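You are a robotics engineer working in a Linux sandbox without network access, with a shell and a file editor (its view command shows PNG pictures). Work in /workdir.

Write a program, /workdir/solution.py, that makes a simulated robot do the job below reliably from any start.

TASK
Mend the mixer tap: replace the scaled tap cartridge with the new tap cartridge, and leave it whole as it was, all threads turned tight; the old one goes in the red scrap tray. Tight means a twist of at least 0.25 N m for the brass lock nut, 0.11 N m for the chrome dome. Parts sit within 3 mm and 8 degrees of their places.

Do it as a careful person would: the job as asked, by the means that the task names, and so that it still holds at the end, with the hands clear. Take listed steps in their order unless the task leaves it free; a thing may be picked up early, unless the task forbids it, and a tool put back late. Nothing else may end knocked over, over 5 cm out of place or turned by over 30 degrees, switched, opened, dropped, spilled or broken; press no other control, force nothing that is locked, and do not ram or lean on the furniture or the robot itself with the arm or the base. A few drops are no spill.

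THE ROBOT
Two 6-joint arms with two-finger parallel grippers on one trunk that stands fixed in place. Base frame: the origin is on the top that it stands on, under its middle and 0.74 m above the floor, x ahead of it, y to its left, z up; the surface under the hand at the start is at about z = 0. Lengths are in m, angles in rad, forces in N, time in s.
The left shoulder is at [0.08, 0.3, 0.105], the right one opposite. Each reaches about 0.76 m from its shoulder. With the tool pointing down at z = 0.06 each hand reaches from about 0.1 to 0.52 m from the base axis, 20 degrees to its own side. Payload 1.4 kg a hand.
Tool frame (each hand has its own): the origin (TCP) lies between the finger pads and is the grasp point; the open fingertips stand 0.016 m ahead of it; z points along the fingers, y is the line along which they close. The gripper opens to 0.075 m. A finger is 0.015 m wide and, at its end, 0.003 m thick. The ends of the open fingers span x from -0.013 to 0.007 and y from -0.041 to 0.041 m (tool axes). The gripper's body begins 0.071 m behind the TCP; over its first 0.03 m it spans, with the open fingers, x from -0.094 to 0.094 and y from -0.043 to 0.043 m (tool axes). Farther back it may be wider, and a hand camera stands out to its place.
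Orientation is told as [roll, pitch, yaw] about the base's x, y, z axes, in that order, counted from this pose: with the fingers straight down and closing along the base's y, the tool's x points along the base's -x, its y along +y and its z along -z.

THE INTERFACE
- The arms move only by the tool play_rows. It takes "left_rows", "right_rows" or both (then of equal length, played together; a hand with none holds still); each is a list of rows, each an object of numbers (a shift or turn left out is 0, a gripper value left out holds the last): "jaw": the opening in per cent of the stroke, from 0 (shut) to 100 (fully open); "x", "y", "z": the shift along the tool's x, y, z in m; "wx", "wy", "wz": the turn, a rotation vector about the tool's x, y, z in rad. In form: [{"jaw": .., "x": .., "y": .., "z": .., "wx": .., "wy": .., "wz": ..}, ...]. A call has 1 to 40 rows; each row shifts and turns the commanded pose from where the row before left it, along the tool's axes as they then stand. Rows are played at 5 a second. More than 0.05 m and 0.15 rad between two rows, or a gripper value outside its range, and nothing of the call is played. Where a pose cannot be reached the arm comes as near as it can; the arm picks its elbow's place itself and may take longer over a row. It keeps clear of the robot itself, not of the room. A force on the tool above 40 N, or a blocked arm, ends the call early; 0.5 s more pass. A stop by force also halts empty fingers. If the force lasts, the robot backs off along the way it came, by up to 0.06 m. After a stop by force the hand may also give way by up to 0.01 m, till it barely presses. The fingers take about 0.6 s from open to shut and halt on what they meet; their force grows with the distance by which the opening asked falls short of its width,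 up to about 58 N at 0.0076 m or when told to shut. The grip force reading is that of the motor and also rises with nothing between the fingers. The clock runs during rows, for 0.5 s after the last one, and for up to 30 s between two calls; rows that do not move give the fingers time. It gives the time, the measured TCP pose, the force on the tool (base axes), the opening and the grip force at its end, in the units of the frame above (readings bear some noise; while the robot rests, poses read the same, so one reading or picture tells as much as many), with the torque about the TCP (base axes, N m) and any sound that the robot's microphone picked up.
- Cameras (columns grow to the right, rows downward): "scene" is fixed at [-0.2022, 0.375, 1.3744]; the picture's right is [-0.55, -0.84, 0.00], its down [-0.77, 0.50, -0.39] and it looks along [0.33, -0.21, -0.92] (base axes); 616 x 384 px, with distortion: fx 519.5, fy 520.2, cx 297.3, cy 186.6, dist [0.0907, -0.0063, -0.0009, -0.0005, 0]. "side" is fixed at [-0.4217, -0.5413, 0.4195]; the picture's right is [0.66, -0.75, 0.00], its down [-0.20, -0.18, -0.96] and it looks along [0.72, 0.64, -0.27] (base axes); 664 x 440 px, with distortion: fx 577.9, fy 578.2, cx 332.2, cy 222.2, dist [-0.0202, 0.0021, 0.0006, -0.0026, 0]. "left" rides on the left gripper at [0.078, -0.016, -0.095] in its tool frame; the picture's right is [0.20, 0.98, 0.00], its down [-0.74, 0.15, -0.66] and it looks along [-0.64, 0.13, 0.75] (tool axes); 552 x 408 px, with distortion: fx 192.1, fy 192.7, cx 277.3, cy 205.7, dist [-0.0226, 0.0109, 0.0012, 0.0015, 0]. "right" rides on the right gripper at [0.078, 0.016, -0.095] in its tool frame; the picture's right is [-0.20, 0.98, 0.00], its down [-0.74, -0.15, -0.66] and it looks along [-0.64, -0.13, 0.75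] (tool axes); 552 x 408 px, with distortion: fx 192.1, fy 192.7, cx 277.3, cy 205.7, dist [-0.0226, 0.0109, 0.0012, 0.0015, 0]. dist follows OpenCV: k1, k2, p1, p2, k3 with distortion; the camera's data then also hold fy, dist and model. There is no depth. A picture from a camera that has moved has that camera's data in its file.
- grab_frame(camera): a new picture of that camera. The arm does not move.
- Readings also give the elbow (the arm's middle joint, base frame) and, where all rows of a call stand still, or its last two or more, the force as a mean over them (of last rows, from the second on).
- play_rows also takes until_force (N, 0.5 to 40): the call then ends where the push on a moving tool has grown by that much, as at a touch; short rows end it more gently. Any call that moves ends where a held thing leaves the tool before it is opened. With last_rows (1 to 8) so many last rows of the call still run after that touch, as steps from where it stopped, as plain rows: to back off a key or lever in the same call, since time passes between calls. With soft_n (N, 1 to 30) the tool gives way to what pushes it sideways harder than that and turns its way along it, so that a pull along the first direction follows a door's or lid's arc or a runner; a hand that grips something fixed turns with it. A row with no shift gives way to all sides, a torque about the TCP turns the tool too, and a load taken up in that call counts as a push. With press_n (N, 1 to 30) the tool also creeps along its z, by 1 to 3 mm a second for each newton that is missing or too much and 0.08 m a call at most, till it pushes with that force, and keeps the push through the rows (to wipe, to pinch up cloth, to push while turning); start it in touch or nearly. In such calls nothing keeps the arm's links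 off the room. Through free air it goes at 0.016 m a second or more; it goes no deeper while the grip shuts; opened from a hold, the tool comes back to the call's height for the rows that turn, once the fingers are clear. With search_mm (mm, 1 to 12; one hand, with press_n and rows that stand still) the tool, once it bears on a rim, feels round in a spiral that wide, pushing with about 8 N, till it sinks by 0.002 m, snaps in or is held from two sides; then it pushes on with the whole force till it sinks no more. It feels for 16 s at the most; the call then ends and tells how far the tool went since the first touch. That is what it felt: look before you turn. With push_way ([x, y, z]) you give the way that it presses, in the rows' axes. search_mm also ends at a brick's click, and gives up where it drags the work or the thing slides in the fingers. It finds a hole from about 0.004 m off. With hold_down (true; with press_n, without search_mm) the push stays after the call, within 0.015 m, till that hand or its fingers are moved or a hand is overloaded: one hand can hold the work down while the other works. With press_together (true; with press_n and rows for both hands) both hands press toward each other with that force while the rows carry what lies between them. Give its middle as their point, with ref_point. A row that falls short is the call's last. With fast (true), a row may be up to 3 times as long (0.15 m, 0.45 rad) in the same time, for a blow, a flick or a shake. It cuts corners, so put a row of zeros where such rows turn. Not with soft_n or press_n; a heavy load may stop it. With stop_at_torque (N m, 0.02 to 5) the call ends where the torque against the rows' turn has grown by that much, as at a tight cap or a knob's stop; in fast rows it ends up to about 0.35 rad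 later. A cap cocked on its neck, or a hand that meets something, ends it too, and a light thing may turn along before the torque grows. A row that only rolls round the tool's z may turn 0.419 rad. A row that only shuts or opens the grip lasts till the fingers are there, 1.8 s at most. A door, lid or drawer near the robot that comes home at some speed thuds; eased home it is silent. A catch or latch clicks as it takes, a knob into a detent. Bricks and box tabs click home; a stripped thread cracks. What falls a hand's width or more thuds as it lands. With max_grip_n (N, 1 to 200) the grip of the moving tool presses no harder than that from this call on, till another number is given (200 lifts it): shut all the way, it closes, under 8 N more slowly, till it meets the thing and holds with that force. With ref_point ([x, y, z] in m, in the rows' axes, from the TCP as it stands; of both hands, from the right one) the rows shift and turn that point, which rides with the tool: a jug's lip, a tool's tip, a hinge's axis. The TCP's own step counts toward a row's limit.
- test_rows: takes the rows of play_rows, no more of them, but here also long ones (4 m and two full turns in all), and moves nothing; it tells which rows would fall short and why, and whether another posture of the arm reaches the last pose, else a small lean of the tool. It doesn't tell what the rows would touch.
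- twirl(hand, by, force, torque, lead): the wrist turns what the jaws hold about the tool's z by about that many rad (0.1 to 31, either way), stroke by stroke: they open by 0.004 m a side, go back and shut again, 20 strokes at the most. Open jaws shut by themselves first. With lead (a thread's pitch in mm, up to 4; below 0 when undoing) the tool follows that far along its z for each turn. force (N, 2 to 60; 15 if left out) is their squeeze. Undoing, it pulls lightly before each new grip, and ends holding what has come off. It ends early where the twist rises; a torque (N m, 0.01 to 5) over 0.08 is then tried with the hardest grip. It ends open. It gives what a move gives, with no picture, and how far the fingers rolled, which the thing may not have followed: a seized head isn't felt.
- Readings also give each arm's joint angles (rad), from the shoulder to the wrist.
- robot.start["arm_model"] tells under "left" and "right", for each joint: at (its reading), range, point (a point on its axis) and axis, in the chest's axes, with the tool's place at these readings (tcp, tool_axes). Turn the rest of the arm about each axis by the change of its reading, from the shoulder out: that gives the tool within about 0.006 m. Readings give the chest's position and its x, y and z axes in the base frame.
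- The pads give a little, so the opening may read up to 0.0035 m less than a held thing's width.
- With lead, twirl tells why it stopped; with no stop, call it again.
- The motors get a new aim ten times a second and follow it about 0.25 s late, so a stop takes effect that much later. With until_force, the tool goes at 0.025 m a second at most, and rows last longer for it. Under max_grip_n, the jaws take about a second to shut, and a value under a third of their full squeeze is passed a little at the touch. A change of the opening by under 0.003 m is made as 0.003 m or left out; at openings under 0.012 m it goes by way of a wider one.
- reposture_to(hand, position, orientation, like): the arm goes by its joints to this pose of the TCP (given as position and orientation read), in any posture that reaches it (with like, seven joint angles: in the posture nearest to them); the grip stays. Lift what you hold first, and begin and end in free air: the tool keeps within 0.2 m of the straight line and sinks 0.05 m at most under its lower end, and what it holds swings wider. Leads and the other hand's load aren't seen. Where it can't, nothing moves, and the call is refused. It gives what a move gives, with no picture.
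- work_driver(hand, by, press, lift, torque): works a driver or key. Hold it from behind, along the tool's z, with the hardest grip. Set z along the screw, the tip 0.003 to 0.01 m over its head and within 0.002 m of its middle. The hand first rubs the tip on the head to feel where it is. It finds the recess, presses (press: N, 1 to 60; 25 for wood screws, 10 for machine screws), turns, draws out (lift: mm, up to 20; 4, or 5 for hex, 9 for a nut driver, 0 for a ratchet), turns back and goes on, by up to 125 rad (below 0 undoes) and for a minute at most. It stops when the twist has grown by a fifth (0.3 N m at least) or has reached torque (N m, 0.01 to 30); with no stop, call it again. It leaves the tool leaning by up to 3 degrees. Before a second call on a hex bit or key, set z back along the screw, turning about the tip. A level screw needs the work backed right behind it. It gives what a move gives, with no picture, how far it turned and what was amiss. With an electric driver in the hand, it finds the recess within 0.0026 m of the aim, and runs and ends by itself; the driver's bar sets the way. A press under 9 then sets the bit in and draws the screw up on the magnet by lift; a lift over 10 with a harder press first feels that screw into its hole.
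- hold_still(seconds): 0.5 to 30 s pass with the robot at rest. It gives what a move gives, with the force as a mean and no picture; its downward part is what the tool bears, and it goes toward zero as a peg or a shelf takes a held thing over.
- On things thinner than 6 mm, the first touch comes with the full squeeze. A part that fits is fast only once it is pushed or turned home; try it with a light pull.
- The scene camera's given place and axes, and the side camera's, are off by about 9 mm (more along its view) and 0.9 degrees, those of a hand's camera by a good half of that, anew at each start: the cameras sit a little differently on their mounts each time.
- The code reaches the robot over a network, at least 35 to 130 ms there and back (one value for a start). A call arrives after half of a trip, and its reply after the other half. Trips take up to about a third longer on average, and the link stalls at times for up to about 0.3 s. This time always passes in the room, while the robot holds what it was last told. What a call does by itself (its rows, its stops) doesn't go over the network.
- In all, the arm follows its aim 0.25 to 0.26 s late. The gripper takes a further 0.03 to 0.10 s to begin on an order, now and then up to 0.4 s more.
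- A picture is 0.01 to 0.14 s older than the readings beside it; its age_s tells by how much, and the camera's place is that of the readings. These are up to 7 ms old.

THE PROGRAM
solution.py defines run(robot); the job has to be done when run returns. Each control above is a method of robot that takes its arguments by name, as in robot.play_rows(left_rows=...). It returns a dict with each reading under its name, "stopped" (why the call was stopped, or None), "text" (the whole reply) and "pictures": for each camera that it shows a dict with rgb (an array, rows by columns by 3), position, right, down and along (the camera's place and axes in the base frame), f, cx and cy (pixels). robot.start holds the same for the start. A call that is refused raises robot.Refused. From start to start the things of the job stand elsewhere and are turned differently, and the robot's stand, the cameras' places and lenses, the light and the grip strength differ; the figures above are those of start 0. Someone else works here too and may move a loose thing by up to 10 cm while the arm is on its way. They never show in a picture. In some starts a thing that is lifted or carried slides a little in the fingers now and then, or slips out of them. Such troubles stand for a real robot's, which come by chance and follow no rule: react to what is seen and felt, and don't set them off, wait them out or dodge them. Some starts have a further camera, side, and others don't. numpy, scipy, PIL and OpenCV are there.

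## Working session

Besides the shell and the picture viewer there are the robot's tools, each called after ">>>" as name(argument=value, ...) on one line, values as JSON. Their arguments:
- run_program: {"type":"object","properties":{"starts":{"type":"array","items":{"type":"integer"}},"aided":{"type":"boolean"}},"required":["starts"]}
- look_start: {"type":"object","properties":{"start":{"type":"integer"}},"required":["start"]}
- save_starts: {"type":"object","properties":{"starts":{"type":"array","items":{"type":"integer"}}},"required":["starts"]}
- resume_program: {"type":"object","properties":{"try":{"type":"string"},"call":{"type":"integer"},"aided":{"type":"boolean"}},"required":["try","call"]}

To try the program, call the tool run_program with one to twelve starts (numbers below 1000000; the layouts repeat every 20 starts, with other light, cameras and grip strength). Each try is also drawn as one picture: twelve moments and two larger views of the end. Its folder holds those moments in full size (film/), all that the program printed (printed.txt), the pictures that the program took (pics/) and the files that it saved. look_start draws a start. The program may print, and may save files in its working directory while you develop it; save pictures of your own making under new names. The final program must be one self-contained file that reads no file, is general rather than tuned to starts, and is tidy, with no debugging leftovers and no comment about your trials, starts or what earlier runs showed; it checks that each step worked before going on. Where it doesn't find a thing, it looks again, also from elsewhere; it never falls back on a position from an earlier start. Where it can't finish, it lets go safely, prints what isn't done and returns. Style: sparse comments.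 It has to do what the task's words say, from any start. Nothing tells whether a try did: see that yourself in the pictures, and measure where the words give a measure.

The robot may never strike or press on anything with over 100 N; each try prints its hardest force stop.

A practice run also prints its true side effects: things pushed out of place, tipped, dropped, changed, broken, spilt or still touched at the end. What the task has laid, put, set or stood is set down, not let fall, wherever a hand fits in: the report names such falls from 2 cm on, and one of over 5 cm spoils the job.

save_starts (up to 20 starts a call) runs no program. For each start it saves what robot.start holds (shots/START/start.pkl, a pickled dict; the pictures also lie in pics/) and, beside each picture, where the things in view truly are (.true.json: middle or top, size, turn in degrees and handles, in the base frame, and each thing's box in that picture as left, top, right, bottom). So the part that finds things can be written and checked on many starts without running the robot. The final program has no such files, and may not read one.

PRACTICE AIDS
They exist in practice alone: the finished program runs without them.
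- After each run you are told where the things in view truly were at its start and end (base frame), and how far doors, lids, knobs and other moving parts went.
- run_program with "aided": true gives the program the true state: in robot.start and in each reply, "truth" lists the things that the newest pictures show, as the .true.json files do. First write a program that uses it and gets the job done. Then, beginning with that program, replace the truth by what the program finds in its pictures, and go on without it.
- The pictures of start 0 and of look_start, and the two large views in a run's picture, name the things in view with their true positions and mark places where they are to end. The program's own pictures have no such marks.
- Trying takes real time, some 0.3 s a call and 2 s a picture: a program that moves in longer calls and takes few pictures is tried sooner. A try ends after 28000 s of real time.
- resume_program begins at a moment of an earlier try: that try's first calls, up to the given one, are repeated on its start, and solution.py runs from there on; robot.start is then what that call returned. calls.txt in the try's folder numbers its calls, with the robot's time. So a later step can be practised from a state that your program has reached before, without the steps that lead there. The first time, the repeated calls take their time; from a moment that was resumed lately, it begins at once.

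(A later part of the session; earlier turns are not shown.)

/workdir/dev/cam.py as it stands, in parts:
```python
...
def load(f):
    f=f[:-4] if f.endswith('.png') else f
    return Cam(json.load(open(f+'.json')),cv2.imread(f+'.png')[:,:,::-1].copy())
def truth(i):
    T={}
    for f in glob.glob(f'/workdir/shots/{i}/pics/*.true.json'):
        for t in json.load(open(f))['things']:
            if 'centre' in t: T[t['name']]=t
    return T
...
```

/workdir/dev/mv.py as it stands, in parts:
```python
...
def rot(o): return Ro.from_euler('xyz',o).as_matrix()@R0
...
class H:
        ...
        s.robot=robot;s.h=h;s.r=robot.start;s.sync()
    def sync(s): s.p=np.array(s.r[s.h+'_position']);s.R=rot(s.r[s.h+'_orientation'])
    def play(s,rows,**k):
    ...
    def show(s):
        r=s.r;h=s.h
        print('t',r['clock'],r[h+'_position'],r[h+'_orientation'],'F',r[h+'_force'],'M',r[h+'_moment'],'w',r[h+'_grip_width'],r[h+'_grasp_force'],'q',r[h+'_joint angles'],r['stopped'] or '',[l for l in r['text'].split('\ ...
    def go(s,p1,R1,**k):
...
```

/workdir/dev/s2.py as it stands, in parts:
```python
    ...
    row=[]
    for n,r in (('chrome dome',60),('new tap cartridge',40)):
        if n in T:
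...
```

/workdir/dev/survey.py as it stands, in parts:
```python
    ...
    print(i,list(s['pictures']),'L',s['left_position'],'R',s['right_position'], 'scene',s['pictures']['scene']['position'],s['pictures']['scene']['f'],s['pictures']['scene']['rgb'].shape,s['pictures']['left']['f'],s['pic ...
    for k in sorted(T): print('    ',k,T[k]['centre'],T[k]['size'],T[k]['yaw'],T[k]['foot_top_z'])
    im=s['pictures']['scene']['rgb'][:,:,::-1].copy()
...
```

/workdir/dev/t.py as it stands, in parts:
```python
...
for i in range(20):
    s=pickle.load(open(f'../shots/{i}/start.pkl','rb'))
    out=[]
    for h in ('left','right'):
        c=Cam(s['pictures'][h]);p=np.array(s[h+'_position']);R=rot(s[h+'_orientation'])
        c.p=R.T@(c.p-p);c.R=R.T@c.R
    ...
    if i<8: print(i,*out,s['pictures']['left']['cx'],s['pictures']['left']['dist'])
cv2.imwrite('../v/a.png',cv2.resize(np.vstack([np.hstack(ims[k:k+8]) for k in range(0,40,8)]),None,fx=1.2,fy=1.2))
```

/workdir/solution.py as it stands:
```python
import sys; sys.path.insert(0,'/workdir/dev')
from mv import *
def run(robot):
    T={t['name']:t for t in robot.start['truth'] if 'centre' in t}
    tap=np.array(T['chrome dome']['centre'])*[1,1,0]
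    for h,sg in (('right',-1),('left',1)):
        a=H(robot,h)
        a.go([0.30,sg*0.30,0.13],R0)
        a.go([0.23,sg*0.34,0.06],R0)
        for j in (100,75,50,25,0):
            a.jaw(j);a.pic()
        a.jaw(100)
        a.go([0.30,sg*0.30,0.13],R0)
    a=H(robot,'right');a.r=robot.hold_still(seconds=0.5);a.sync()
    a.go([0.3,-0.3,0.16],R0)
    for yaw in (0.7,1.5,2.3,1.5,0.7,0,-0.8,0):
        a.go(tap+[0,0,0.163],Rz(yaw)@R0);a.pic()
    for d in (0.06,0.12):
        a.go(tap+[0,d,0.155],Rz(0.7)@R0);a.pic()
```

```bash
cd /workdir/dev; cat > vis.py <<'E'
import numpy as np
import cv2
from scipy.spatial.transform import Rotation

X, Y, Z = np.eye(3)
DOWN = np.diag([-1.0, 1.0, -1.0])


def turn(v):
    return cv2.Rodrigues(np.asarray(v, float).reshape(3))[0]


def turn_of(R):
    return Rotation.from_matrix(R).as_rotvec()


def pose(R=np.eye(3), p=(0, 0, 0)):
    T = np.eye(4)
    T[:3, :3], T[:3, 3] = R, p
    return T


def twist(x):
    return pose(turn(x[3:6]), x[:3])


def inv(T):
    return pose(T[:3, :3].T, -T[:3, :3].T @ T[:3, 3])


def put(T, P):
    return np.asarray(P, float) @ T[:3, :3].T + T[:3, 3]


def wrap(a):
    return (a + np.pi) % (2 * np.pi) - np.pi


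def unit(v):
    v = np.asarray(v, float)
    return v / np.maximum(np.linalg.norm(v, axis=-1, keepdims=True), 1e-12)


def solve(residual, x, spread, centre=None, soft=1.0, rounds=6):
    """Robust Gauss-Newton with a Gaussian prior; gives the estimate and its covariance."""
    x, spread = np.array(x, float), np.asarray(spread, float)
    centre = x.copy() if centre is None else centre
    for _ in range(rounds):
        r = residual(x)
        J = np.stack([(residual(x + d * 1e-4) - r) * 1e4 for d in np.diag(spread)], 1)
        w = 1 / (1 + (r / soft) ** 2)
        H = J.T @ (J * w[:, None]) + np.eye(len(x))
        x -= spread * np.linalg.solve(H, J.T @ (w * r) + (x - centre) / spread)
    return x, np.linalg.inv(H) * np.outer(spread, spread)


class View:
    def __init__(self, picture):
        self.rgb = np.asarray(picture["rgb"], np.float32)
        self.smooth = cv2.GaussianBlur(self.rgb, (0, 0), 0.7)
        u, _, vt = np.linalg.svd(np.array([picture["right"], picture["down"], picture["along"]], float).T)
        self.pose = pose(u @ vt, picture["position"])
        self.f = np.array([picture["f"], picture.get("fy", picture["f"])], float)
        self.c = np.array([picture["cx"], picture["cy"]], float)
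        self.k = np.array(picture.get("dist", np.zeros(5)), float)
        self.size = np.array(self.rgb.shape[1::-1])

    def pixels(self, P, camera=None):
        camera = self.pose if camera is None else camera
        q = (np.asarray(P, float) - camera[:3, 3]) @ camera[:3, :3]
        depth = np.maximum(q[..., 2], 1e-3)
        x, y, k = q[..., 0] / depth, q[..., 1] / depth, self.k
        r2 = np.minimum(x * x + y * y, 4.0)
        g = 1 + r2 * (k[0] + r2 * (k[1] + r2 * k[4]))
        return np.stack([x * g + 2 * k[2] * x * y + k[3] * (r2 + 2 * x * x),
                         y * g + 2 * k[3] * x * y + k[2] * (r2 + 2 * y * y)], -1) * self.f + self.c

    def on_level(self, uv, z):
        uv = np.asarray(uv, float)
        K = np.array([[self.f[0], 0, self.c[0]], [0, self.f[1], self.c[1]], [0, 0, 1]])
        n = cv2.undistortPoints(uv.reshape(-1, 1, 2), K, self.k).reshape(uv.shape)
        d = np.concatenate([n, np.ones_like(n[..., :1])], -1) @ self.pose[:3, :3].T
        return self.pose[:3, 3] + d * ((z - self.pose[2, 3]) / np.minimum(d[..., 2:], -1e-3))

    def inside(self, uv, margin=2):
        return np.all((uv > margin) & (uv < self.size - 1 - margin), -1)

    def sample(self, uv, image=None):
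        image = self.smooth if image is None else image
        flat = np.clip(uv, -5, 3000).astype(np.float32).reshape(-1, 2)
        grid = np.resize(flat, (-(-len(flat) // 512), 512, 2))
        out = cv2.remap(image, grid, None, cv2.INTER_LINEAR, borderMode=cv2.BORDER_REPLICATE)
        return out.reshape(-1, *image.shape[2:])[:len(flat)].reshape(*uv.shape[:-1], *image.shape[2:])

    def edges(self, uv, normal, tint, reach, least=2.0):
        """Offset along each normal to the strongest colour step of the given tint (zero: any)."""
        t = np.arange(-reach - 1, reach + 1.01, 0.5)
        along = normal[:, ::-1] * [1, -1]
        strip = sum(self.sample((uv + along * s)[:, None] + normal[:, None] * t[:, None]) for s in (-0.8, 0, 0.8)) / 3
        step = strip[:, 2:] - strip[:, :-2]
        score = np.where(np.any(tint, 1)[:, None], np.einsum("ntc,nc->nt", step, tint), np.linalg.norm(step, axis=2))
        t = t[1:-1]
        peak = (score[:, 1:-1] >= score[:, :-2]) & (score[:, 1:-1] > score[:, 2:])
        best = np.argmax(peak * score[:, 1:-1] * (1 - 0.4 * (t[1:-1] / reach) ** 2), 1) + 1
        i = np.arange(len(uv))
        a, b, c = score[i, best - 1], score[i, best], score[i, best + 1]
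        offset = t[best] + 0.25 * (a - c) / np.minimum(a - 2 * b + c, -1e-6)
        return offset, peak[i, best - 1] & (b > least) & self.inside(uv)


class Outline:
    """Edge samples of a model: points, tangents, outward directions and the colour step going out."""

    def __init__(self):
        self.P = self.T = self.N = self.tint = np.zeros((0, 3))

    def add(self, P, T, N, tint):
        parts = np.broadcast_arrays(P, T, N, unit(tint))
        self.P, self.T, self.N, self.tint = (np.vstack(p) for p in zip((self.P, self.T, self.N, self.tint), parts))
        return self

    def line(self, a, b, out, tint, count):
        a, b = np.array(a, float), np.array(b, float)
        return self.add(a + (b - a) * ((np.arange(count) + 0.5) / count)[:, None], unit(b - a), out, tint)

    def seen(self, view, camera):
        uv = view.pixels(self.P, camera)
        n = unit(view.pixels(self.P + self.T * 1e-4, camera) - uv)[:, ::-1] * [1, -1]
        return uv, n * np.sign(np.sum(n * (view.pixels(self.P + self.N * 1e-4, camera) - uv), 1))[:, None]
E
cat > fing.py <<'E'
from vis import *
import pickle,glob
from scipy.optimize import least_squares
from scipy.sparse import lil_matrix
def mount(h):
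    s=1 if h=='right' else -1
    along=unit([-0.643,-0.1333*s,0.7541]); right=unit(np.cross(Z,along))*(-1); 
    right=right*np.sign(right[1]); down=np.cross(along,right)
    return pose(np.array([right,down,along]).T,[0.0787 if s>0 else 0.0791,0.015*s,-0.0954])
# lines: (x,y) at two fixed z
ZS=[(0.011,-0.008),(-0.016,-0.050),(0.006,-0.055)]
F0=np.array([[0.006,0.003,0.005,0.0075],[0.005,0.0085,0.005,0.0235],[-0.004,0,-0.03,0.0]])
def model(F,w):
    o=Outline()
    for s in (-1,1):
        for k,(f,z) in enumerate(zip(F,ZS)):
            o.line([f[0],s*(w/2+f[1]),z[0]],[f[2],s*(w/2+f[3]),z[1]],Y*s*(1 if k<2 else -1),[1,1,1],(10,20,24)[k])
    return o
def track(v,M,F,w,x=np.zeros(6)):
    o=model(F,w)
    sp=[.003]*3+[.005]*3
    for reach in (14,8,4,2):
        uv,n=o.seen(v,M@twist(x));off,ok=v.edges(uv,n,o.tint,reach)
        tg=uv+n*off[:,None]
        res=lambda x:np.sum((v.pixels(o.P,M@twist(x))-tg)*n,1)[ok]/0.3
        x,_=solve(res,x,sp,np.zeros(6),soft=reach)
    return x,tg,n,ok,res(x)*.3
if __name__=='__main__':
    D=[]
    for i in range(80):
        s=pickle.load(open(f'../shots/{i}/start.pkl','rb'))
        for h in ('left','right'):
            v=View(s['pictures'][h]);v.rgb=None;D.append((v,h,0.075,(i,h)))
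    for i in (4,15,8):
        for e in pickle.load(open(f'../runs/004_start{i}/log.pkl','rb'))[:10]:
            w=e['r'][e['h']+'_grip_width']
            if w>0.036: D.append((View(e['pic']),e['h'],round(w/0.01875)*0.01875,(i,e['h'])))
    keys=sorted({d[3] for d in D});F=F0.copy();xs={k:np.zeros(6) for k in keys}
    for it in range(4):
        O=[]
        for v,h,w,k in D:
            x,tg,n,ok,r=track(v,mount(h),F,w,xs[k]);xs[k]=x;O.append((tg,n,ok))
        for inner in range(4):
            # Schur complement GN
            A=np.zeros((12,12));b=np.zeros(12);blocks={k:[np.diag(1/np.array([.003]*3+[.005]*3)**2),np.zeros((6,12)),xs[k]/np.array([.003]*3+[.005]*3)**2] for k in keys};rs=[]
            Pm={w:[model(F+d.reshape(3,4),w).P for d in np.vstack([np.zeros(12),np.eye(12)*1e-6])] for w in {d[2] for d in D}}
            for (v,h,w,k),(tg,n,ok) in zip(D,O):
                M=mount(h);f=lambda P,x:np.sum((v.pixels(P,M@twist(x))-tg)*n,1)[ok]/0.5
                r=f(Pm[w][0],xs[k]);W=1/(1+r**2);rs.append(r*.5)
                Jf=np.stack([(f(P,xs[k])-r)/1e-6 for P in Pm[w][1:]],1);Jx=np.stack([(f(Pm[w][0],xs[k]+d)-r)/1e-6 for d in np.eye(6)*1e-6],1)
                A+=Jf.T@(Jf*W[:,None]);b+=Jf.T@(W*r);B=blocks[k];B[0]+=Jx.T@(Jx*W[:,None]);B[1]+=Jx.T@(Jf*W[:,None]);B[2]+=Jx.T@(W*r)
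            for B in blocks.values(): A-=B[1].T@np.linalg.solve(B[0],B[1]);b-=B[1].T@np.linalg.solve(B[0],B[2])
            dF=-np.linalg.solve(A+np.eye(12)*1e3,b);F+=dF.reshape(3,4)
            for k,B in blocks.items(): xs[k]=xs[k]-np.linalg.solve(B[0],B[2]+B[1]@dF)
        xa=np.array(list(xs.values()))
        print((F*1000).round(2).tolist(),'med res',np.median(np.abs(np.concatenate(rs))).round(3),'mean',(xa.mean(0)*1000).round(2),'sd',(xa.std(0)*1000).round(2))
    pickle.dump((F,xs),open('fing.pkl','wb'))
    ims=[]
    for (v,h,w,k),(tg,n,ok) in list(zip(D,O))[:4]:
        im=cv2.resize(v.smooth[150:320,110:470,::-1].astype(np.uint8),None,fx=2.5,fy=2.5)
        for u in v.pixels(model(F,w).P,mount(h)@twist(xs[k])): cv2.circle(im,tuple(((u-[110,150]+.5)*2.5-.5).round().astype(int).tolist()),1,(0,0,255),-1)
        ims.append(im)
    cv2.imwrite('../v/a.png',np.vstack([np.hstack(ims[:2]),np.hstack(ims[2:])]))
E
time python3 fing.py
```

```text
[[4.22, 5.02, 4.77, 8.33], [5.76, 10.22, 5.58, 24.43], [-11.19, 0.29, -43.16, 0.0]] med res 0.149 mean [ 0.17 -0.09 -0.22 -0.02  0.48  0.57] sd [3.09 3.32 5.95 4.93 2.91 5.8 ]
[[6.0, 3.86, 6.03, 7.22], [6.2, 9.42, 6.24, 23.59], [-12.39, 0.09, -63.12, 2.85]] med res 0.074 mean [ 0.04  0.21 -0.55 -0.13  1.45  0.5 ] sd [3.23 3.7  6.84 4.35 3.07 4.82]
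[[5.92, 4.0, 5.95, 7.35], [6.23, 9.57, 6.17, 23.84], [-14.15, 0.36, -68.92, 3.83]] med res 0.069 mean [-0.05 -0.03 -0.29 -0.08  1.95  0.43] sd [3.28 3.82 7.   4.33 3.48 4.88]
[[5.92, 4.01, 5.95, 7.36], [6.28, 9.54, 6.12, 23.89], [-14.17, 0.34, -68.92, 3.84]] med res 0.068 mean [-0.05 -0.06 -0.25 -0.07  1.86  0.39] sd [3.27 3.93 7.04 4.27 3.48 4.88]
real	0m13.022s
user	0m12.123s
sys	0m0.830s
```

View /workdir/v/a.png

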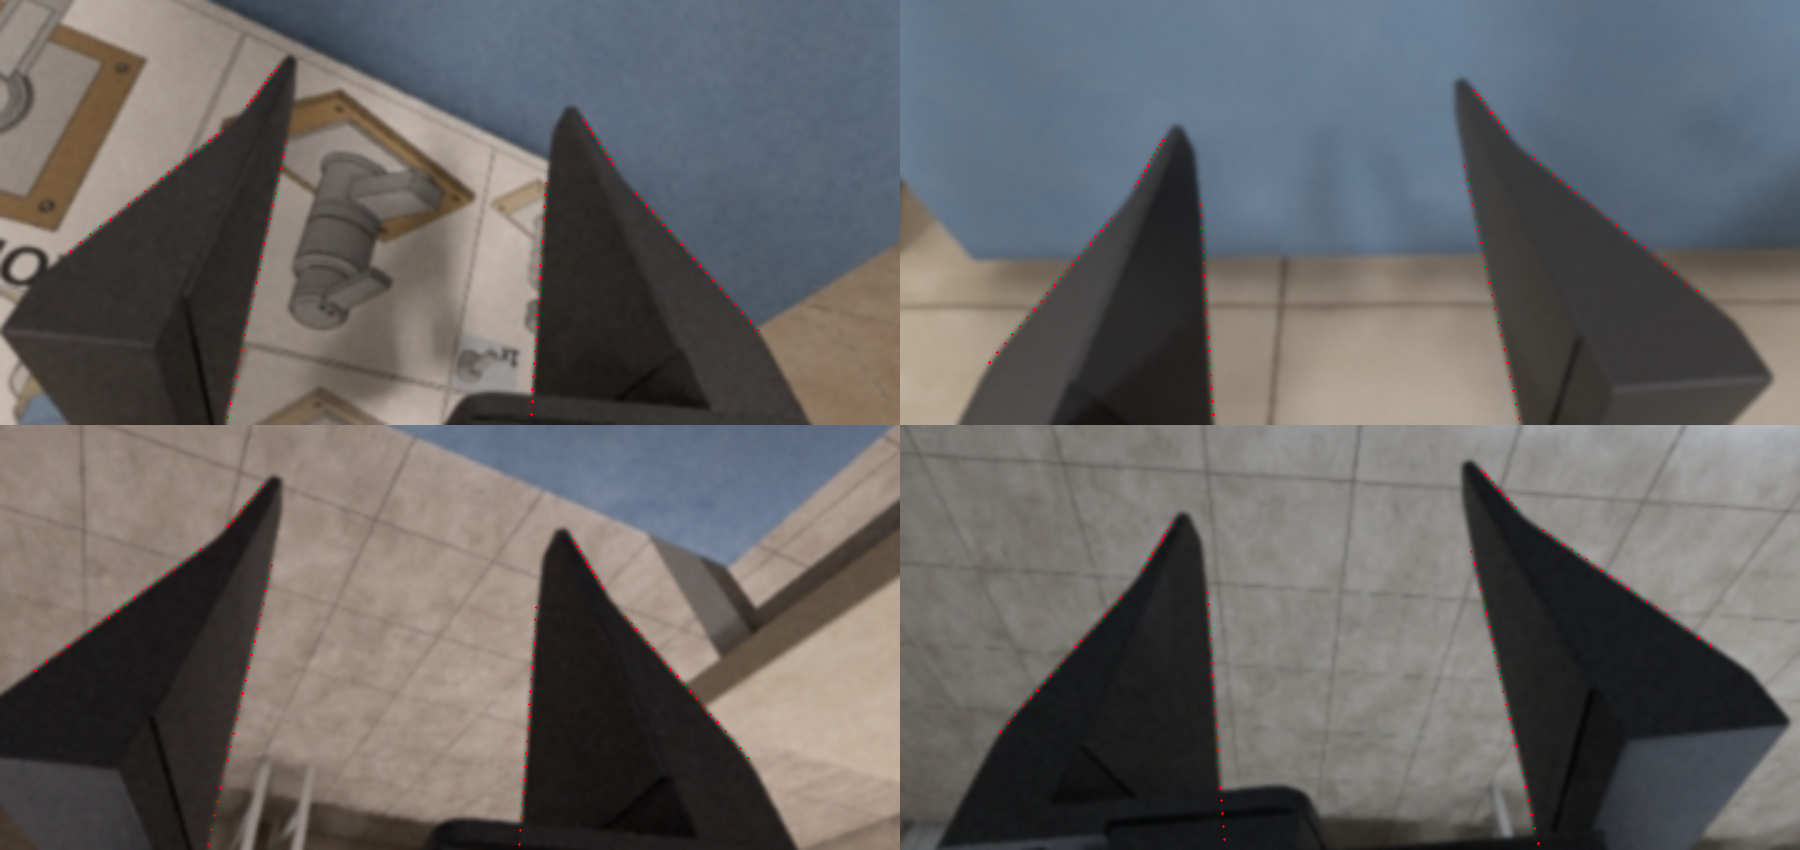

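```bash
cd /workdir/dev; cat >> vis.py <<'E'


def ring(radius, z, count=24):
    a = np.arange(count) * 2 * np.pi / count
    return np.stack([radius * np.cos(a), radius * np.sin(a), np.full(count, z)], 1)


def drum(radius, z0, z1):
    return np.vstack([ring(radius, z0, 16), ring(radius, z1, 16)])


def block(xs, ys, zs):
    return np.array([[x, y, z] for x in xs for y in ys for z in zs])


def shade(view, solids, camera, grow=2):
    """Mask of the pixels that convex solids cover."""
    mask = np.zeros(view.rgb.shape[:2], np.uint8)
    for P in solids:
        P = P[(P - camera[:3, 3]) @ camera[:3, 2] > 0.005]
        if len(P) > 2:
            cv2.fillConvexPoly(mask, cv2.convexHull(np.round(view.pixels(P, camera)).astype(np.int32)), 1)
    return cv2.dilate(mask, np.ones((2 * grow + 1,) * 2, np.uint8)).astype(np.float32)


def finger_outline(width):
    lines = [((0.0059, 0.0040, 0.011), (0.0060, 0.00736, -0.008), 1, 10),
             ((0.0063, 0.00954, -0.016), (0.0061, 0.02389, -0.050), 1, 20),
             ((-0.0097, 0.00005, 0.011), (-0.0510, 0.00269, -0.035), -1, 24)]
    outline = Outline()
    for s in (-1, 1):
        for a, b, out, count in lines:
            outline.line((a + Y * width / 2) * [1, s, 1], (b + Y * width / 2) * [1, s, 1], Y * s * out, (1, 1, 1), count)
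    return outline


def hand_solids(width):
    finger = np.array([[0.006, 0, 0.016], [0.006, 0.004, 0.016], [-0.006, 0, 0.016], [0.006, 0.026, -0.055],
                       [0.008, 0.026, -0.07], [0.008, 0, -0.07], [-0.075, 0.003, -0.06], [-0.07, 0.026, -0.07]])
    return [(finger + Y * width / 2) * [1, s, 1] for s in (-1, 1)] + [block((-0.09, 0.008), (-0.065, 0.065), (-0.13, -0.066))]


def fit_mount(shots):
    """The hand camera's true place in the tool frame, from the fingers' outline in (view, nominal, width) shots."""
    nominal, x = shots[0][1], np.zeros(6)
    spread = [0.0035, 0.0035, 0.007, 0.005, 0.005, 0.005]
    for reach in (14, 8, 4, 2):
        found = []
        for view, _, width in shots:
            outline = finger_outline(width)
            uv, n = outline.seen(view, nominal @ twist(x))
            offset, ok = view.edges(uv, n, outline.tint, reach)
            found.append((view, outline.P[ok], (uv + n * offset[:, None])[ok], n[ok]))

        def residual(x):
            return np.concatenate([np.sum((v.pixels(P, nominal @ twist(x)) - uv) * n, 1) for v, P, uv, n in found]) / 0.4
        x, _ = solve(residual, x, spread, np.zeros(6), soft=reach / 2)
    return nominal @ twist(x), np.sum(np.abs(residual(x)) < 1.5) / (len(shots) * len(outline.P))


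def yellowness(rgb):
    warm = (np.minimum(rgb[..., 0], 1.25 * rgb[..., 1]) + rgb[..., 1]) / 2
    return (warm - rgb[..., 2]) / (warm + rgb[..., 2] + 12)


def board_outline(zb=0.008, zp=0.011, a=0.07, b=0.08, c=0.055):
    outline = Outline()
    for hx, hy, z, tint in ((a, b, zb, (-1, -0.45, 0.3)), (c, c, zp, (0.1, -0.3, -1))):
        for s in (-1, 1):
            outline.line((s * hx, 0.004 - hy, z), (s * hx, hy - 0.004, z), X * s, tint, 30)
            outline.line((0.004 - hx, s * hy, z), (hx - 0.004, s * hy, z), Y * s, tint, 30)
    return outline


def board_patches():
    """Points on the wood, on the plate and round the board, with the weight of yellowness at each."""
    def frame(hx, hy, z):
        t = np.linspace(-1, 1, 12)
        return np.array([[u * hx, s * hy, z] for u in t for s in (-1, 1)] + [[s * hx, u * hy, z] for u in t for s in (-1, 1)])
    P = [frame(0.0625, 0.062, 0.008), frame(0.0625, 0.073, 0.008), frame(0.047, 0.047, 0.011), frame(0.079, 0.089, 0.004)]
    return np.vstack(P), np.repeat([1.0, 1.0, -1.0, -1.0], 48)


def tap_solids(top=0.13):
    solids = [drum(0.029, 0.01, min(top, 0.102)), block((0, 0.105), (-0.017, 0.017), (0.02, 0.05))]
    return solids + [drum(0.022, 0.1, top), block((0, 0.08), (-0.012, 0.012), (0.115, top))] * (top > 0.12)
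E
cat > board.py <<'E'
from vis import *
from cam import truth
from mv import rot
import pickle
def readpose(e): return pose(rot(e['r'][e['h']+'_orientation']),e['r'][e['h']+'_position'])
def coarse(v,C,hand,span=0.04):
    P,w=board_patches();F=yellowness(v.smooth);F=np.where(hand>0,np.nan,F).astype(np.float32)
    g=np.arange(-span,span+1e-6,0.004);S=np.array([[x,y,0] for x in g for y in g]);best=(-9,None)
    free=v.sample(v.pixels(P,C),shade(v,tap_solids(),C))<0.5
    for yaw in (-0.07,0,0.07):
      for dz in (-0.012,0,0.012):
        Q=put(pose(turn(Z*yaw),Z*dz),P[free])[None]+S[:,None]
        uv=v.pixels(Q,C);f=np.where(v.inside(uv),v.sample(uv,F),np.nan);ok=np.isfinite(f);f=np.nan_to_num(f)
        mean=f.sum(1,keepdims=True)/np.maximum(ok.sum(1,keepdims=True),1)
        sc=((f-mean)*ok*w[free]).sum(1);k=sc.argmax()
        if sc[k]>best[0]: best=(sc[k],pose(turn(Z*yaw),Z*dz+S[k]))
    return inv(best[1])@C
def fine(v,C,hand,o,reaches=(9,5,3,2)):
    for reach in reaches:
        uv,n=o.seen(v,C);off,ok=v.edges(uv,n,o.tint,reach,4)
        ok&=v.sample(uv,np.maximum(hand,shade(v,tap_solids(),C)))<0.5
        tg=uv+n*off[:,None]
        res=lambda x:np.sum((v.pixels(o.P,C@twist(x))-tg)*n,1)[ok]/0.4
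        x,cov=solve(res,np.zeros(6),[.02]*3+[.1]*3,soft=reach/2);r=res(x);C=C@twist(x)
    return C,tg,n,ok,r*.4,cov
if __name__=='__main__':
  D=[];ims=[]
  for i in (4,15,8):
    L=pickle.load(open(f'../runs/004_start{i}/log.pkl','rb'));d=truth(i)['chrome dome']
    B=pose(turn(Z*np.radians(d['yaw']-90)),[d['centre'][0],d['centre'][1],0])
    sh=[(View(e['pic']),inv(readpose(e))@View(e['pic']).pose,e['r']['right_grip_width']) for e in L[:3]]
    M,q=fit_mount(sh);print(q,(M[:3,3]*1000).round(1),(fit_mount(sh[:1])[0][:3,3]*1000).round(1))
    for e in L[10:]:
        v=View(e['pic']);T=readpose(e);hand=shade(v,hand_solids(.075),M)
        C=coarse(v,inv(B)@T@M,hand);C,tg,n,ok,r,cov=fine(v,C,hand,board_outline())
        Tt=B@C@inv(M);E=inv(T)@Tt
        print(i,ok.sum(),np.median(abs(r)).round(2),'dp',((Tt[:3,3]-T[:3,3])*1000).round(1),'dr',np.degrees(T[:3,:3]@turn_of(E[:3,:3])).round(2),'tool',np.degrees(turn_of(E[:3,:3])).round(2),e['r']['right_joint angles'][-1])
        D.append((v,C,tg,n,ok,M))
  pickle.dump(D,open('boardD.pkl','wb'))
  from scipy.optimize import least_squares
  def f(y):
      o=board_outline(0.008,y[0],y[1],0.08,y[2]);bias=y[3]
      return np.concatenate([(np.sum((v.pixels(o.P,C@twist(x))-tg)*n,1)+bias*np.repeat([1,-1],120))[ok] for (v,C,tg,n,ok,M),x in zip(D,y[4:].reshape(-1,6))])
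  r=least_squares(f,np.r_[0.011,0.07,0.055,0,np.zeros(6*len(D))],loss='cauchy',f_scale=0.3,x_scale=0.001,max_nfev=15);print(r.x[:4],np.median(abs(r.fun)))
E
time python3 board.py
```

```text
0.9876543209876543 [ 74.5  18.  -88.9] [ 74.4  17.8 -88.8]
4 176 0.09 dp [ 3.1 -4.7  1.2] dr [ 0.25 -0.28  3.99] tool [ 0.01 -0.37 -3.99] -0.007
4 152 0.1 dp [ 4.  -1.7  1.4] dr [-0.04 -0.08  3.9 ] tool [ 0.09  0.06 -3.9 ] -0.682
4 111 0.08 dp [ 7.2  0.9 -0. ] dr [-0.5   1.64  3.9 ] tool [-1.57 -0.69 -3.9 ] -1.408
4 153 0.11 dp [ 2.3 -1.7  1.5] dr [-0.18 -0.25  4.19] tool [ 0.29  0.21 -4.18] -0.691
4 179 0.11 dp [ 1.6 -3.9  1.4] dr [ 0.11 -0.2   4.29] tool [ 0.11 -0.22 -4.29] -0.01
4 186 0.12 dp [ 0.7 -1.6  1.5] dr [-0.99  0.13  4.25] tool [ 1.03  0.11 -4.24] 0.574
4 161 0.07 dp [-4.4 -0.   0.5] dr [-1.49 -0.4   4.34] tool [ 0.77 -1.33 -4.34] 1.279
4 186 0.08 dp [ 1.5 -2.8  1.7] dr [-0.78  0.21  3.92] tool [ 0.83  0.16 -3.91] 0.583
4 169 0.11 dp [ 4.3 -1.6  1. ] dr [-1.31  0.08  3.86] tool [ 0.99  0.89 -3.86] 0.147
4 95 0.07 dp [ 2.3 -3.8 -0.2] dr [-0.43 -1.29  4.19] tool [ 1.13 -0.7  -4.2 ] 0.25
0.9845679012345679 [ 82.9  18.4 -96.8] [ 82.5  19.  -96.5]
15 177 0.09 dp [-1.3  0.9 -0.5] dr [ 0.43 -2.99  0.48] tool [ 1.59 -2.57 -0.5 ] 0.086
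15 154 0.12 dp [-1.4  2.9  0.4] dr [ 0.52 -2.91  0.35] tool [ 2.86 -0.77 -0.35] -0.593
15 109 0.09 dp [ 3.3  4.9 -0.1] dr [ 0.14 -0.89  0.44] tool [ 0.76  0.48 -0.43] -1.321
15 155 0.11 dp [-3.   3.9  0.6] dr [ 0.49 -3.15  0.83] tool [ 3.12 -0.67 -0.83] -0.609
15 178 0.11 dp [-2.3  1.5 -0.4] dr [ 0.46 -3.08  0.88] tool [ 1.66 -2.64 -0.88] 0.082
15 188 0.16 dp [-0.8  3.5 -0.4] dr [-0.78 -2.51  0.93] tool [ 0.83 -2.51 -0.91] 0.679
15 167 0.09 dp [-3.1  4.1 -0.7] dr [-1.47 -2.96  0.99] tool [-1.08 -3.13 -0.97] 1.426
15 192 0.11 dp [-0.   2.1 -0.5] dr [-0.76 -2.46  0.52] tool [ 0.73 -2.47 -0.5 ] 0.696
15 170 0.15 dp [ 1.3  4.9 -1.1] dr [-0.57 -2.51  0.47] tool [ 2.03 -1.59 -0.46] 0.22
15 123 0.12 dp [ 0.1  7.1 -4.2] dr [-1.37 -3.07  0.61] tool [ 3.02 -1.47 -0.62] 0.278
1.0 [ 81.9  11.2 -96. ] [ 81.8  11.2 -96. ]
8 179 0.1 dp [-2.3 -6.8 -0.1] dr [0.96 2.18 0.36] tool [-2.13  1.08 -0.36] -0.122
8 153 0.09 dp [-2.1 -7.1 -1.6] dr [0.41 2.35 0.19] tool [-2.38 -0.21 -0.2 ] -0.81
8 115 0.1 dp [ 2.6 -5.5 -4.2] dr [-0.61  4.53  0.3 ] tool [-3.83 -2.51 -0.29] -1.56
8 155 0.1 dp [-3.5 -6.4 -1.4] dr [0.55 2.04 0.66] tool [-2.07 -0.43 -0.68] -0.827
8 179 0.09 dp [-2.8 -6.6  0. ] dr [0.85 2.07 0.81] tool [-1.99  1.01 -0.82] -0.136
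8 187 0.11 dp [-1.9 -2.5  1.3] dr [0.01 2.64 0.73] tool [-0.04  2.64 -0.73] 0.461
8 162 0.08 dp [-4.7 -1.1  0.9] dr [-0.05  1.98  0.6 ] tool [ 1.44  1.35 -0.61] 1.176
8 189 0.11 dp [-1.4 -3.8  1.3] dr [0.22 2.46 0.33] tool [-0.19  2.46 -0.34] 0.475
8 186 0.12 dp [-0.2 -5.3 -0.3] dr [-1.02  2.63  0.31] tool [-0.87  2.68 -0.31] 0.037
8 133 0.09 dp [-1.8 -4.8 -3.4] dr [-1.98  1.62  0.63] tool [ 0.48  2.51 -0.62] 0.138
[0.01290149 0.07005563 0.05494467 0.0734152 ] 0.0636858711629959
real	0m7.407s
user	0m8.138s
sys	0m0.576s
```

```bash
cd /workdir/dev
python3 - <<'E'
s=open('vis.py').read()
s=s.replace("def board_outline(zb=0.008, zp=0.011,","def board_outline(zb=0.008, zp=0.013,")
s+='''

def board_shift(view, camera, hand, solids, span):
    """Coarse search by colour: the camera pose, in the tap's frame, that lays the board on its picture."""
    P, weight = board_patches()
    image = np.where(hand > 0, np.nan, yellowness(view.smooth)).astype(np.float32)
    free = view.sample(view.pixels(P, camera), shade(view, solids, camera)) < 0.5
    steps = np.arange(-span, span + 1e-6, 0.004)
    shifts = block(steps, steps, [0])
    best = (-np.inf, np.eye(4))
    for yaw in (-0.08, 0, 0.08):
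        for dz in (-0.012, 0, 0.012):
            uv = view.pixels(put(pose(turn(Z * yaw), Z * dz), P[free]) + shifts[:, None], camera)
            f = np.where(view.inside(uv), view.sample(uv, image), np.nan)
            seen, f = np.isfinite(f), np.nan_to_num(f)
            mean = f.sum(1, keepdims=True) / np.maximum(seen.sum(1, keepdims=True), 1)
            score = np.sum((f - mean) * seen * weight[free], 1)
            if score.max() > best[0]:
                best = (score.max(), pose(turn(Z * yaw), Z * dz + shifts[score.argmax()]))
    return inv(best[1]) @ camera


def fit_board(view, camera, hand, solids, spread, reaches=(9, 5, 3, 2)):
    """Camera pose in the tap's frame from the edges of board and plate, its covariance, and the edge counts."""
    outline, first, x = board_outline(), camera, np.zeros(6)
    for reach in reaches:
        uv, n = outline.seen(view, camera)
        offset, ok = view.edges(uv, n, outline.tint, reach, 4)
        free = view.inside(uv) & (view.sample(uv, np.maximum(hand, shade(view, solids, camera))) < 0.5)
        ok &= free
        P, target, n = outline.P[ok], (uv + n * offset[:, None])[ok], n[ok]

        def residual(x):
            return np.sum((view.pixels(P, first @ twist(x)) - target) * n, 1) / 0.4
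        x, cov = solve(residual, x, spread, np.zeros(6), soft=reach / 2)
        camera = first @ twist(x)
    return camera, cov, int(np.sum(np.abs(residual(x)) < 1.5)), int(free.sum())
'''
open('vis.py','w').write(s)
E
cat > kin.py <<'E'
from vis import *


class Chain:
    """Closed-form kinematics of one arm, with its measures taken from the robot's model."""

    def __init__(self, model, chest):
        point, axis = np.array(model["point"]) + chest, unit(model["axis"])
        axes, tcp = np.array(model["tool_axes"]).T, np.array(model["tcp"]) + chest
        self.foot = np.array([*point[0, :2], point[1, 2]])
        hinge = point[5] + axis[5] * ((point[6] - point[5]) @ axis[5])
        self.lengths = [np.linalg.norm(b - a) for a, b in zip((self.foot, point[1], point[3], point[4]),
                                                              (point[1], point[3], point[4], hinge))]
        self.offset = axes.T @ (tcp - hinge)
        used = [0, 1, 3, 4, 5, 6]
        now = self.angles(pose(axes, tcp))
        sign = np.sign([axis[0, 2], 1, 1, 1, 1, 1])
        span = (np.array(model["range"]) - np.array(model["at"])[:, None])[used] * sign[:, None] + now[:, None]
        self.low, self.high = span.min(1), span.max(1)

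    def angles(self, T):
        """Joint angles for a tool pose; the elbow's is NaN where the arm is too short."""
        shoulder, upper, fore, link = self.lengths
        hinge = T[:3, 3] - T[:3, :3] @ self.offset - self.foot
        swing = np.arctan2(hinge[1], hinge[0])
        R = turn(-Z * swing) @ T[:3, :3]
        pitch, side = np.arctan2(R[0, 2], R[2, 2]) % (2 * np.pi), np.arcsin(np.clip(R[1, 2], -1, 1))
        r, z = np.hypot(*hinge[:2]) - shoulder - link * np.sin(pitch), hinge[2] - link * np.cos(pitch)
        c = (r * r + z * z - upper ** 2 - fore ** 2) / (2 * upper * fore)
        elbow = np.arccos(c) if abs(c) <= 1 else np.nan
        lift = np.arctan2(r, z) - np.arctan2(fore * np.sin(elbow), upper + fore * np.cos(elbow))
        return np.array([swing, lift, elbow, pitch - lift - elbow, side, np.arctan2(R[1, 0], R[1, 1])])

    def joints(self, q):
        """Shoulder, elbow, wrist and the wrist's second hinge."""
        slopes = np.r_[np.pi / 2, np.cumsum(q[1:4])]
        links = np.stack([np.sin(slopes), np.zeros(4), np.cos(slopes)], 1) * np.array(self.lengths)[:, None]
        return self.foot + np.cumsum(links, 0) @ turn(Z * q[0]).T

    def tool(self, q):
        R = turn(Z * q[0]) @ turn(Y * np.sum(q[1:4])) @ turn(-X * q[4]) @ turn(Z * q[5])
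        return pose(R, self.joints(q)[3] + R @ self.offset)

    def margin(self, q):
        return -1.0 if np.isnan(q[2]) else min(np.min(q - self.low), np.min(self.high - q), q[2] - 0.15)
E
cat > t.py <<'E'
from kin import *
from mv import rot
from board import readpose
from cam import truth
import pickle
for i in (4,15,8):
  s=pickle.load(open(f'../shots/{i}/start.pkl','rb'))
  for h in ('left','right'):
    ch=Chain(s['arm_model'][h],np.array(s['chest position']))
    if i==4: print(ch.foot,np.round(ch.lengths,4),ch.offset.round(4),ch.low.round(2),ch.high.round(2))
  L=pickle.load(open(f'../runs/004_start{i}/log.pkl','rb'));d=truth(i)['chrome dome']
  B=pose(turn(Z*np.radians(d['yaw']-90)),[d['centre'][0],d['centre'][1],0])
  M,_=fit_mount([(View(e['pic']),inv(readpose(e))@View(e['pic']).pose,e['r']['right_grip_width']) for e in L[:3]])
  for e in L[10:]:
    T=readpose(e);q=ch.angles(T);v=View(e['pic']);hand=shade(v,hand_solids(.075),M)
    C=board_shift(v,inv(B)@T@M,hand,tap_solids(),0.04);C,cov,g,n=fit_board(v,C,hand,tap_solids(),[.02]*3+[.1]*3)
    print(i,np.abs(ch.tool(q)-T).max().round(6),q.round(2),np.degrees(ch.angles(B@C@inv(M))-q).round(2),g,n,np.degrees(np.sqrt(np.diag(cov)[3:])).round(2))
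E
python3 t.py
```

```text
[0.0599 0.2999 0.1049] [0.02   0.264  0.2523 0.0741] [ 0.044  -0.      0.1663] [-3.02 -1.54 -0.21 -1.3  -1.54 -2.08] [2.58 2.06 2.81 1.78 1.54 2.04]
[ 0.0599 -0.3001  0.1049] [0.02   0.264  0.2523 0.074 ] [ 0.0441 -0.      0.1662] [-2.58 -1.54 -0.21 -1.3  -1.52 -2.06] [3.02 2.06 2.81 1.78 1.55 2.06]
4 0.0 [ 0.68 -0.03  1.47  1.71  0.   -0.01] [-0.43  0.16 -0.6   0.45 -0.09 -4.4 ] 177 177 [0.3  0.13 0.1 ]
4 0.0 [ 0.81 -0.06  1.49  1.71  0.   -0.68] [ 0.36 -0.87  0.32 -0.   -0.62 -3.52] 154 154 [0.31 0.29 0.23]
4 0.0 [ 0.88 -0.17  1.59  1.73  0.   -1.41] [-1.15  0.07 -0.65  0.82  0.42 -5.08] 111 111 [0.42 0.41 0.36]
4 0.0 [ 0.82 -0.08  1.51  1.72  0.   -0.69] [ 0.66 -0.83  0.3   0.18 -0.73 -3.51] 153 153 [0.32 0.31 0.23]
4 0.0 [ 0.7  -0.03  1.46  1.72 -0.   -0.01] [-0.02  0.07 -0.53  0.57 -0.15 -4.28] 178 178 [0.29 0.14 0.1 ]
4 0.0 [ 0.58 -0.04  1.48  1.72  0.    0.57] [ 0.56  1.2  -1.52  1.13 -0.64 -3.7 ] 186 186 [0.2  0.18 0.14]
4 0.0 [ 0.49 -0.15  1.57  1.72  0.    1.28] [ 1.33  0.33 -0.73  0.81 -1.12 -3.01] 161 161 [0.36 0.16 0.12]
4 0.0 [ 0.57 -0.06  1.49  1.72 -0.    0.58] [ 0.28  1.15 -1.52  1.14 -0.62 -3.66] 187 187 [0.21 0.18 0.14]
4 0.0 [ 0.84  0.12  1.34  1.69 -0.    0.15] [-0.42  1.38 -1.85  1.45 -0.27 -4.33] 170 170 [0.18 0.15 0.14]
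4 0.0 [0.95 0.31 1.11 1.72 0.   0.25] [-0.15  1.99 -2.65  1.86 -0.62 -4.26] 96 96 [0.67 0.43 0.36]
15 0.0 [0.78 0.09 1.34 1.72 0.01 0.08] [ 1.36 -1.33  1.05 -1.55 -1.78  0.87] 178 178 [0.31 0.13 0.1 ]
15 0.0 [ 0.89  0.09  1.34  1.72  0.01 -0.59] [ 2.21 -1.9   1.71 -2.12 -2.4   1.82] 154 154 [0.31 0.33 0.25]
15 0.0 [ 0.96 -0.02  1.45  1.72  0.01 -1.32] [ 1.31 -1.07  0.67 -1.38 -1.34  0.84] 110 110 [0.45 0.44 0.38]
15 0.0 [ 0.9   0.07  1.36  1.72  0.01 -0.61] [ 2.7  -1.88  1.66 -2.05 -2.53  1.85] 155 155 [0.3  0.34 0.25]
15 0.0 [0.79 0.1  1.33 1.72 0.   0.08] [ 1.67 -1.33  1.04 -1.52 -1.84  0.79] 180 180 [0.31 0.13 0.1 ]
15 0.0 [0.69 0.08 1.36 1.72 0.   0.68] [ 1.71 -0.77  0.39 -1.01 -1.95  0.77] 191 191 [0.19 0.19 0.14]
15 0.0 [ 0.63 -0.04  1.47  1.72  0.    1.43] [ 1.94 -1.02  0.51 -0.88 -2.05  0.96] 166 166 [0.38 0.14 0.11]
15 0.0 [0.68 0.05 1.38 1.72 0.   0.7 ] [ 1.43 -0.64  0.28 -0.86 -1.95  0.89] 192 192 [0.19 0.19 0.14]
15 0.0 [0.9  0.27 1.15 1.72 0.   0.22] [ 1.   -0.11 -0.13 -0.94 -1.74  0.43] 171 171 [0.18 0.14 0.13]
15 0.0 [0.97 0.42 0.96 1.77 0.01 0.28] [ 0.83  0.66 -1.   -0.38 -1.69  0.12] 122 123 [0.18 0.23 0.21]
8 0.0 [ 0.56  0.06  1.37  1.71  0.   -0.12] [-1.71  0.92 -0.84  1.89  1.69 -2.05] 179 179 [0.31 0.16 0.12]
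8 0.0 [ 0.67  0.03  1.41  1.71  0.   -0.81] [-1.57 -0.46  0.65  1.06  1.42 -1.77] 153 153 [0.38 0.29 0.22]
8 0.0 [ 0.72 -0.1   1.53  1.72  0.   -1.56] [-2.23  0.79 -0.55  2.12  1.79 -2.53] 117 117 [0.41 0.43 0.36]
8 0.0 [ 0.69  0.01  1.43  1.71  0.   -0.83] [-1.3  -0.43  0.57  1.13  1.45 -1.98] 154 154 [0.39 0.3  0.23]
8 0.0 [ 0.58  0.06  1.37  1.71  0.   -0.13] [-1.47  0.66 -0.59  1.77  1.56 -2.28] 180 180 [0.31 0.16 0.12]
8 0.0 [ 0.47  0.06  1.37  1.71 -0.    0.46] [-1.02  1.86 -1.86  2.54  1.3  -1.81] 189 189 [0.22 0.18 0.14]
8 0.0 [ 0.39 -0.03  1.47  1.71 -0.    1.18] [-0.71  1.04 -1.02  2.04  1.04 -1.34] 161 161 [0.38 0.21 0.16]
8 0.0 [ 0.46  0.05  1.39  1.71 -0.    0.48] [-1.31  1.6  -1.6   2.32  1.27 -1.69] 190 190 [0.23 0.18 0.14]
8 0.0 [0.72 0.2  1.25 1.7  0.   0.04] [-1.57  1.63 -1.6   2.63  1.34 -1.96] 188 188 [0.18 0.17 0.14]
8 0.0 [0.84 0.37 1.02 1.75 0.   0.14] [-1.37  1.91 -1.89  2.87  1.21 -2.04] 130 131 [0.26 0.24 0.23]
```

```bash
cd /workdir/dev; cat > ex.py <<'E'
from kin import *
import pickle,os
_f=open('log.txt','w')
def log(*a):
    print(*[np.round(x,4).tolist() if isinstance(x,(np.ndarray,float)) else x for x in a],file=_f,flush=True)
def upright(p,yaw): return pose(turn(Z*yaw)@DOWN,p)
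def yaw_of(T): return np.arctan2(-T[0,1],T[1,1])
def desc(T): return f"p{(T[:3,3]*1000).round(1).tolist()} tilt{np.degrees(T[:2,2]).round(1).tolist()} yaw{np.degrees(yaw_of(T)):.1f}"
class A:
    def __init__(s,robot,h,B,M=None,start=None):
        s.robot=robot;s.h=h;s.B=B;s.take(robot.start);s.cmd=s.read.copy()
        st=start or robot.start
        s.ch=Chain(st['arm_model'][h],np.array(st['chest position']));s.d=np.zeros(6)
        v=View(st['pictures'][h]);r=pose(Rotation.from_euler('xyz',st[h+'_orientation']).as_matrix()@DOWN,st[h+'_position'])
        s.M,_=fit_mount([(v,inv(r)@v.pose,0.075)]);s.n=0;s.top=0.13;s.held=[]
    def take(s,r):
        h=s.h;s.r=r
        s.read=pose(Rotation.from_euler('xyz',r[h+'_orientation']).as_matrix()@DOWN,r[h+'_position']);s.w=r[h+'_grip_width']
    def true(s): return s.ch.tool(s.ch.angles(s.read)+s.d)
    def aim(s,G): return s.ch.tool(s.ch.angles(G)-s.d)
    def show(s,tag=''):
        r=s.r;h=s.h
        log(tag,'t',r['clock'],desc(inv(s.B)@s.true()),'cmd-read',((s.cmd-s.read)[:3,3]*1000).round(1),'F',r[h+'_force'],'M',r[h+'_moment'],'w',r[h+'_grip_width'],r[h+'_grasp_force'],r['stopped'] or '',[l for l in r['text'].split('\n') if not l.startswith(('left_','right_','chest','clock')) and 'joints allow' not in l] or '')
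    def rows(s,T,step=0.02,ang=0.12):
        w=turn_of(s.cmd[:3,:3].T@T[:3,:3]);d=(T-s.cmd)[:3,3];n=int(max(1,np.ceil(np.linalg.norm(d)/step),np.ceil(np.linalg.norm(w)/ang)))
        R=s.cmd[:3,:3];out=[]
        for i in range(n):
            out.append(dict(zip(('x','y','z','wx','wy','wz'),np.r_[R.T@d,w]/n)));R=R@turn(w/n)
        s.cmd=T.copy();return out
    def play(s,rows,tag='',**k):
        s.take(s.robot.play_rows(**{s.h+'_rows':rows},**k));s.show(tag)
        if s.r['stopped'] or 'out of reach' in s.r['text'] or 'press_n' in k or 'soft_n' in k: s.cmd=s.read.copy()
        return s.r
    def go(s,G,step=0.02,ang=0.12,tag='go',**k): return s.play(s.rows(s.aim(G),step,ang),tag,**k)
    def rel(s,d,step=0.02,tag='rel',roll=0,ang=0.12,**k):
        T=s.cmd@pose(turn(Z*roll));T[:3,3]+=d;return s.play(s.rows(T,step,ang),tag,**k)
    def nudge(s,G,tag='nudge',**k):
        T=s.aim(G);C=s.cmd.copy();C[:3,3]+=(T-s.read)[:3,3];C[:3,:3]=T[:3,:3]@s.read[:3,:3].T@C[:3,:3]
        return s.play(s.rows(C),tag,**k)
    def jaw(s,j,**k): return s.play([dict(jaw=j),{}],'jaw',**k)
    def pic(s,cam=None,name=None):
        r=s.robot.grab_frame(camera=cam or s.h);p=r['pictures'][cam or s.h];s.n+=1
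        s.truth={t['name']:t for t in r.get('truth',[]) if 'centre' in t}
        name=name or f'{s.n:02d}'
        cv2.imwrite(f'my_{name}.png',p['rgb'][:,:,::-1]);s.last=dict(pic=p,read=s.read,M=s.M,w=s.w,truth=s.truth,B=s.B,d=s.d);s.name=name
        pickle.dump(s.last,open(f'my_{name}.pkl','wb'))
        return View(p)
    def look(s,span=0.0,name=None):
        v=s.pic(name=name);hand=shade(v,hand_solids(s.w)+s.held,s.M);C=inv(s.B)@s.true()@s.M
        if span: C=board_shift(v,C,hand,tap_solids(s.top),span)
        C,cov,g,n=fit_board(v,C,hand,tap_solids(s.top),[.02]*3+[.1]*3)
        old=s.true()
        if g>50: s.d=s.ch.angles(s.B@C@inv(s.M))-s.ch.angles(s.read)
        s.last['C']=C;pickle.dump(s.last,open(f'my_{s.name}.pkl','wb'))
        log('LOOK',s.name,g,n,desc(inv(s.B)@s.true()),'shift',((s.true()-old)[:3,3]*1000).round(1));return v
    def tell(s,*names):
        for k,t in s.truth.items():
            if any(n in k for n in names): log('   TRUTH',k,(put(inv(s.B),t['centre'])*1000).round(1),t['size'],'yaw',round(t['yaw']-np.degrees(np.arctan2(s.B[1,0],s.B[0,0]))-90),'tilt',t['tilt'],t['foot_top_z'])
    def call(s,name,**k):
        s.take(getattr(s.robot,name)(**k));s.show(name);s.cmd=s.read.copy();return s.r
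    def save(s,tag): pickle.dump((s.cmd,s.d,s.top),open(f'/workdir/dev/state_{tag}.pkl','wb'))
    def restore(s,tag): s.cmd,s.d,s.top=pickle.load(open(f'/workdir/dev/state_{tag}.pkl','rb'))
def setup(robot,i):
    from cam import truth
    d=truth(i)['chrome dome'];B=pose(turn(Z*np.radians(d['yaw']-90)),[d['centre'][0],d['centre'][1],0])
    return A(robot,'left' if B[1,3]>0 else 'right',B,start=pickle.load(open(f'/workdir/shots/{i}/start.pkl','rb'))),B
E
cat > ../solution.py <<'E'
import sys; sys.path.insert(0,'/workdir/dev')
from ex import *
def run(robot):
    a,B=setup(robot,4)
    at=lambda z,yaw=0,x=0,y=0:B@upright([x,y,z],yaw)
    a.go(upright([0.3,-0.28,0.16],0))
    a.go(at(0.16));a.look(0.03)
    a.go(at(0.14));a.look()
    for k in range(3): a.nudge(at(0.14))
    a.look()
    a.go(at(0.121));a.nudge(at(0.121));a.look()
    a.jaw(0);a.look();a.tell('lever')
    for k in range(8):
        a.rel(Z*0.005)
    a.look();a.tell('lever','cartr')
    a.pic('side')
    P=at(0.155,0.5,x=0.0,y=0.0)
    a.go(upright([0.21,-0.32,0.155],0));a.look()
    a.go(upright([0.21,-0.32,0.04],0));a.look();a.tell('lever')
    a.rel(-Z*0.035,step=0.004,until_force=4);a.look();a.tell('lever')
    a.rel(Z*0)
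    a.jaw(100);a.look();a.tell('lever')
    a.rel(Z*0.13);a.look();a.tell('lever')
    a.top=0.12
    a.go(at(0.15));a.look();a.tell('dome','cartr')
    a.go(at(0.10));a.look()
    a.nudge(at(0.092));a.look();a.nudge(at(0.092));a.look()
    a.save('a')
E
```

```text
(no output)
```

>>> run_program(starts=[4], aided=true)

```text
start 4: the program ran to its end; ended at 35 s after 43 calls; force stops 0; side effects: none; picture: runs/008_start4/film.png
truly, at the start (base frame, m): new tap cartridge middle [0.193, 0.011, 0.032], turned -155.0 degrees; chrome dome middle [0.228, -0.162, 0.085], turned 91.0 degrees; tap lever middle [0.256, -0.161, 0.117], turned 91.0 degrees; red scrap tray top [0.246, 0.133, 0.004], turned -109.0 degrees; red scrap tray middle [0.246, 0.133, 0.014], turned 71.0 degrees
truly, at the end (base frame, m): new tap cartridge middle [0.193, 0.011, 0.032], turned -155.0 degrees; brass lock nut middle [0.228, -0.162, 0.084], turned 91.0 degrees; chrome dome middle [0.228, -0.162, 0.085], turned 91.0 degrees; tap lever middle [0.178, -0.235, 0.02], turned -80.0 degrees; scaled tap cartridge middle [0.229, -0.162, 0.088], turned 91.0 degrees; red scrap tray top [0.246, 0.133, 0.004], turned -109.0 degrees; red scrap tray middle [0.246, 0.133, 0.014], turned 71.0 degrees; leaflet middle [-0.142, -0.379, 0.133], turned 90.0 degrees
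```

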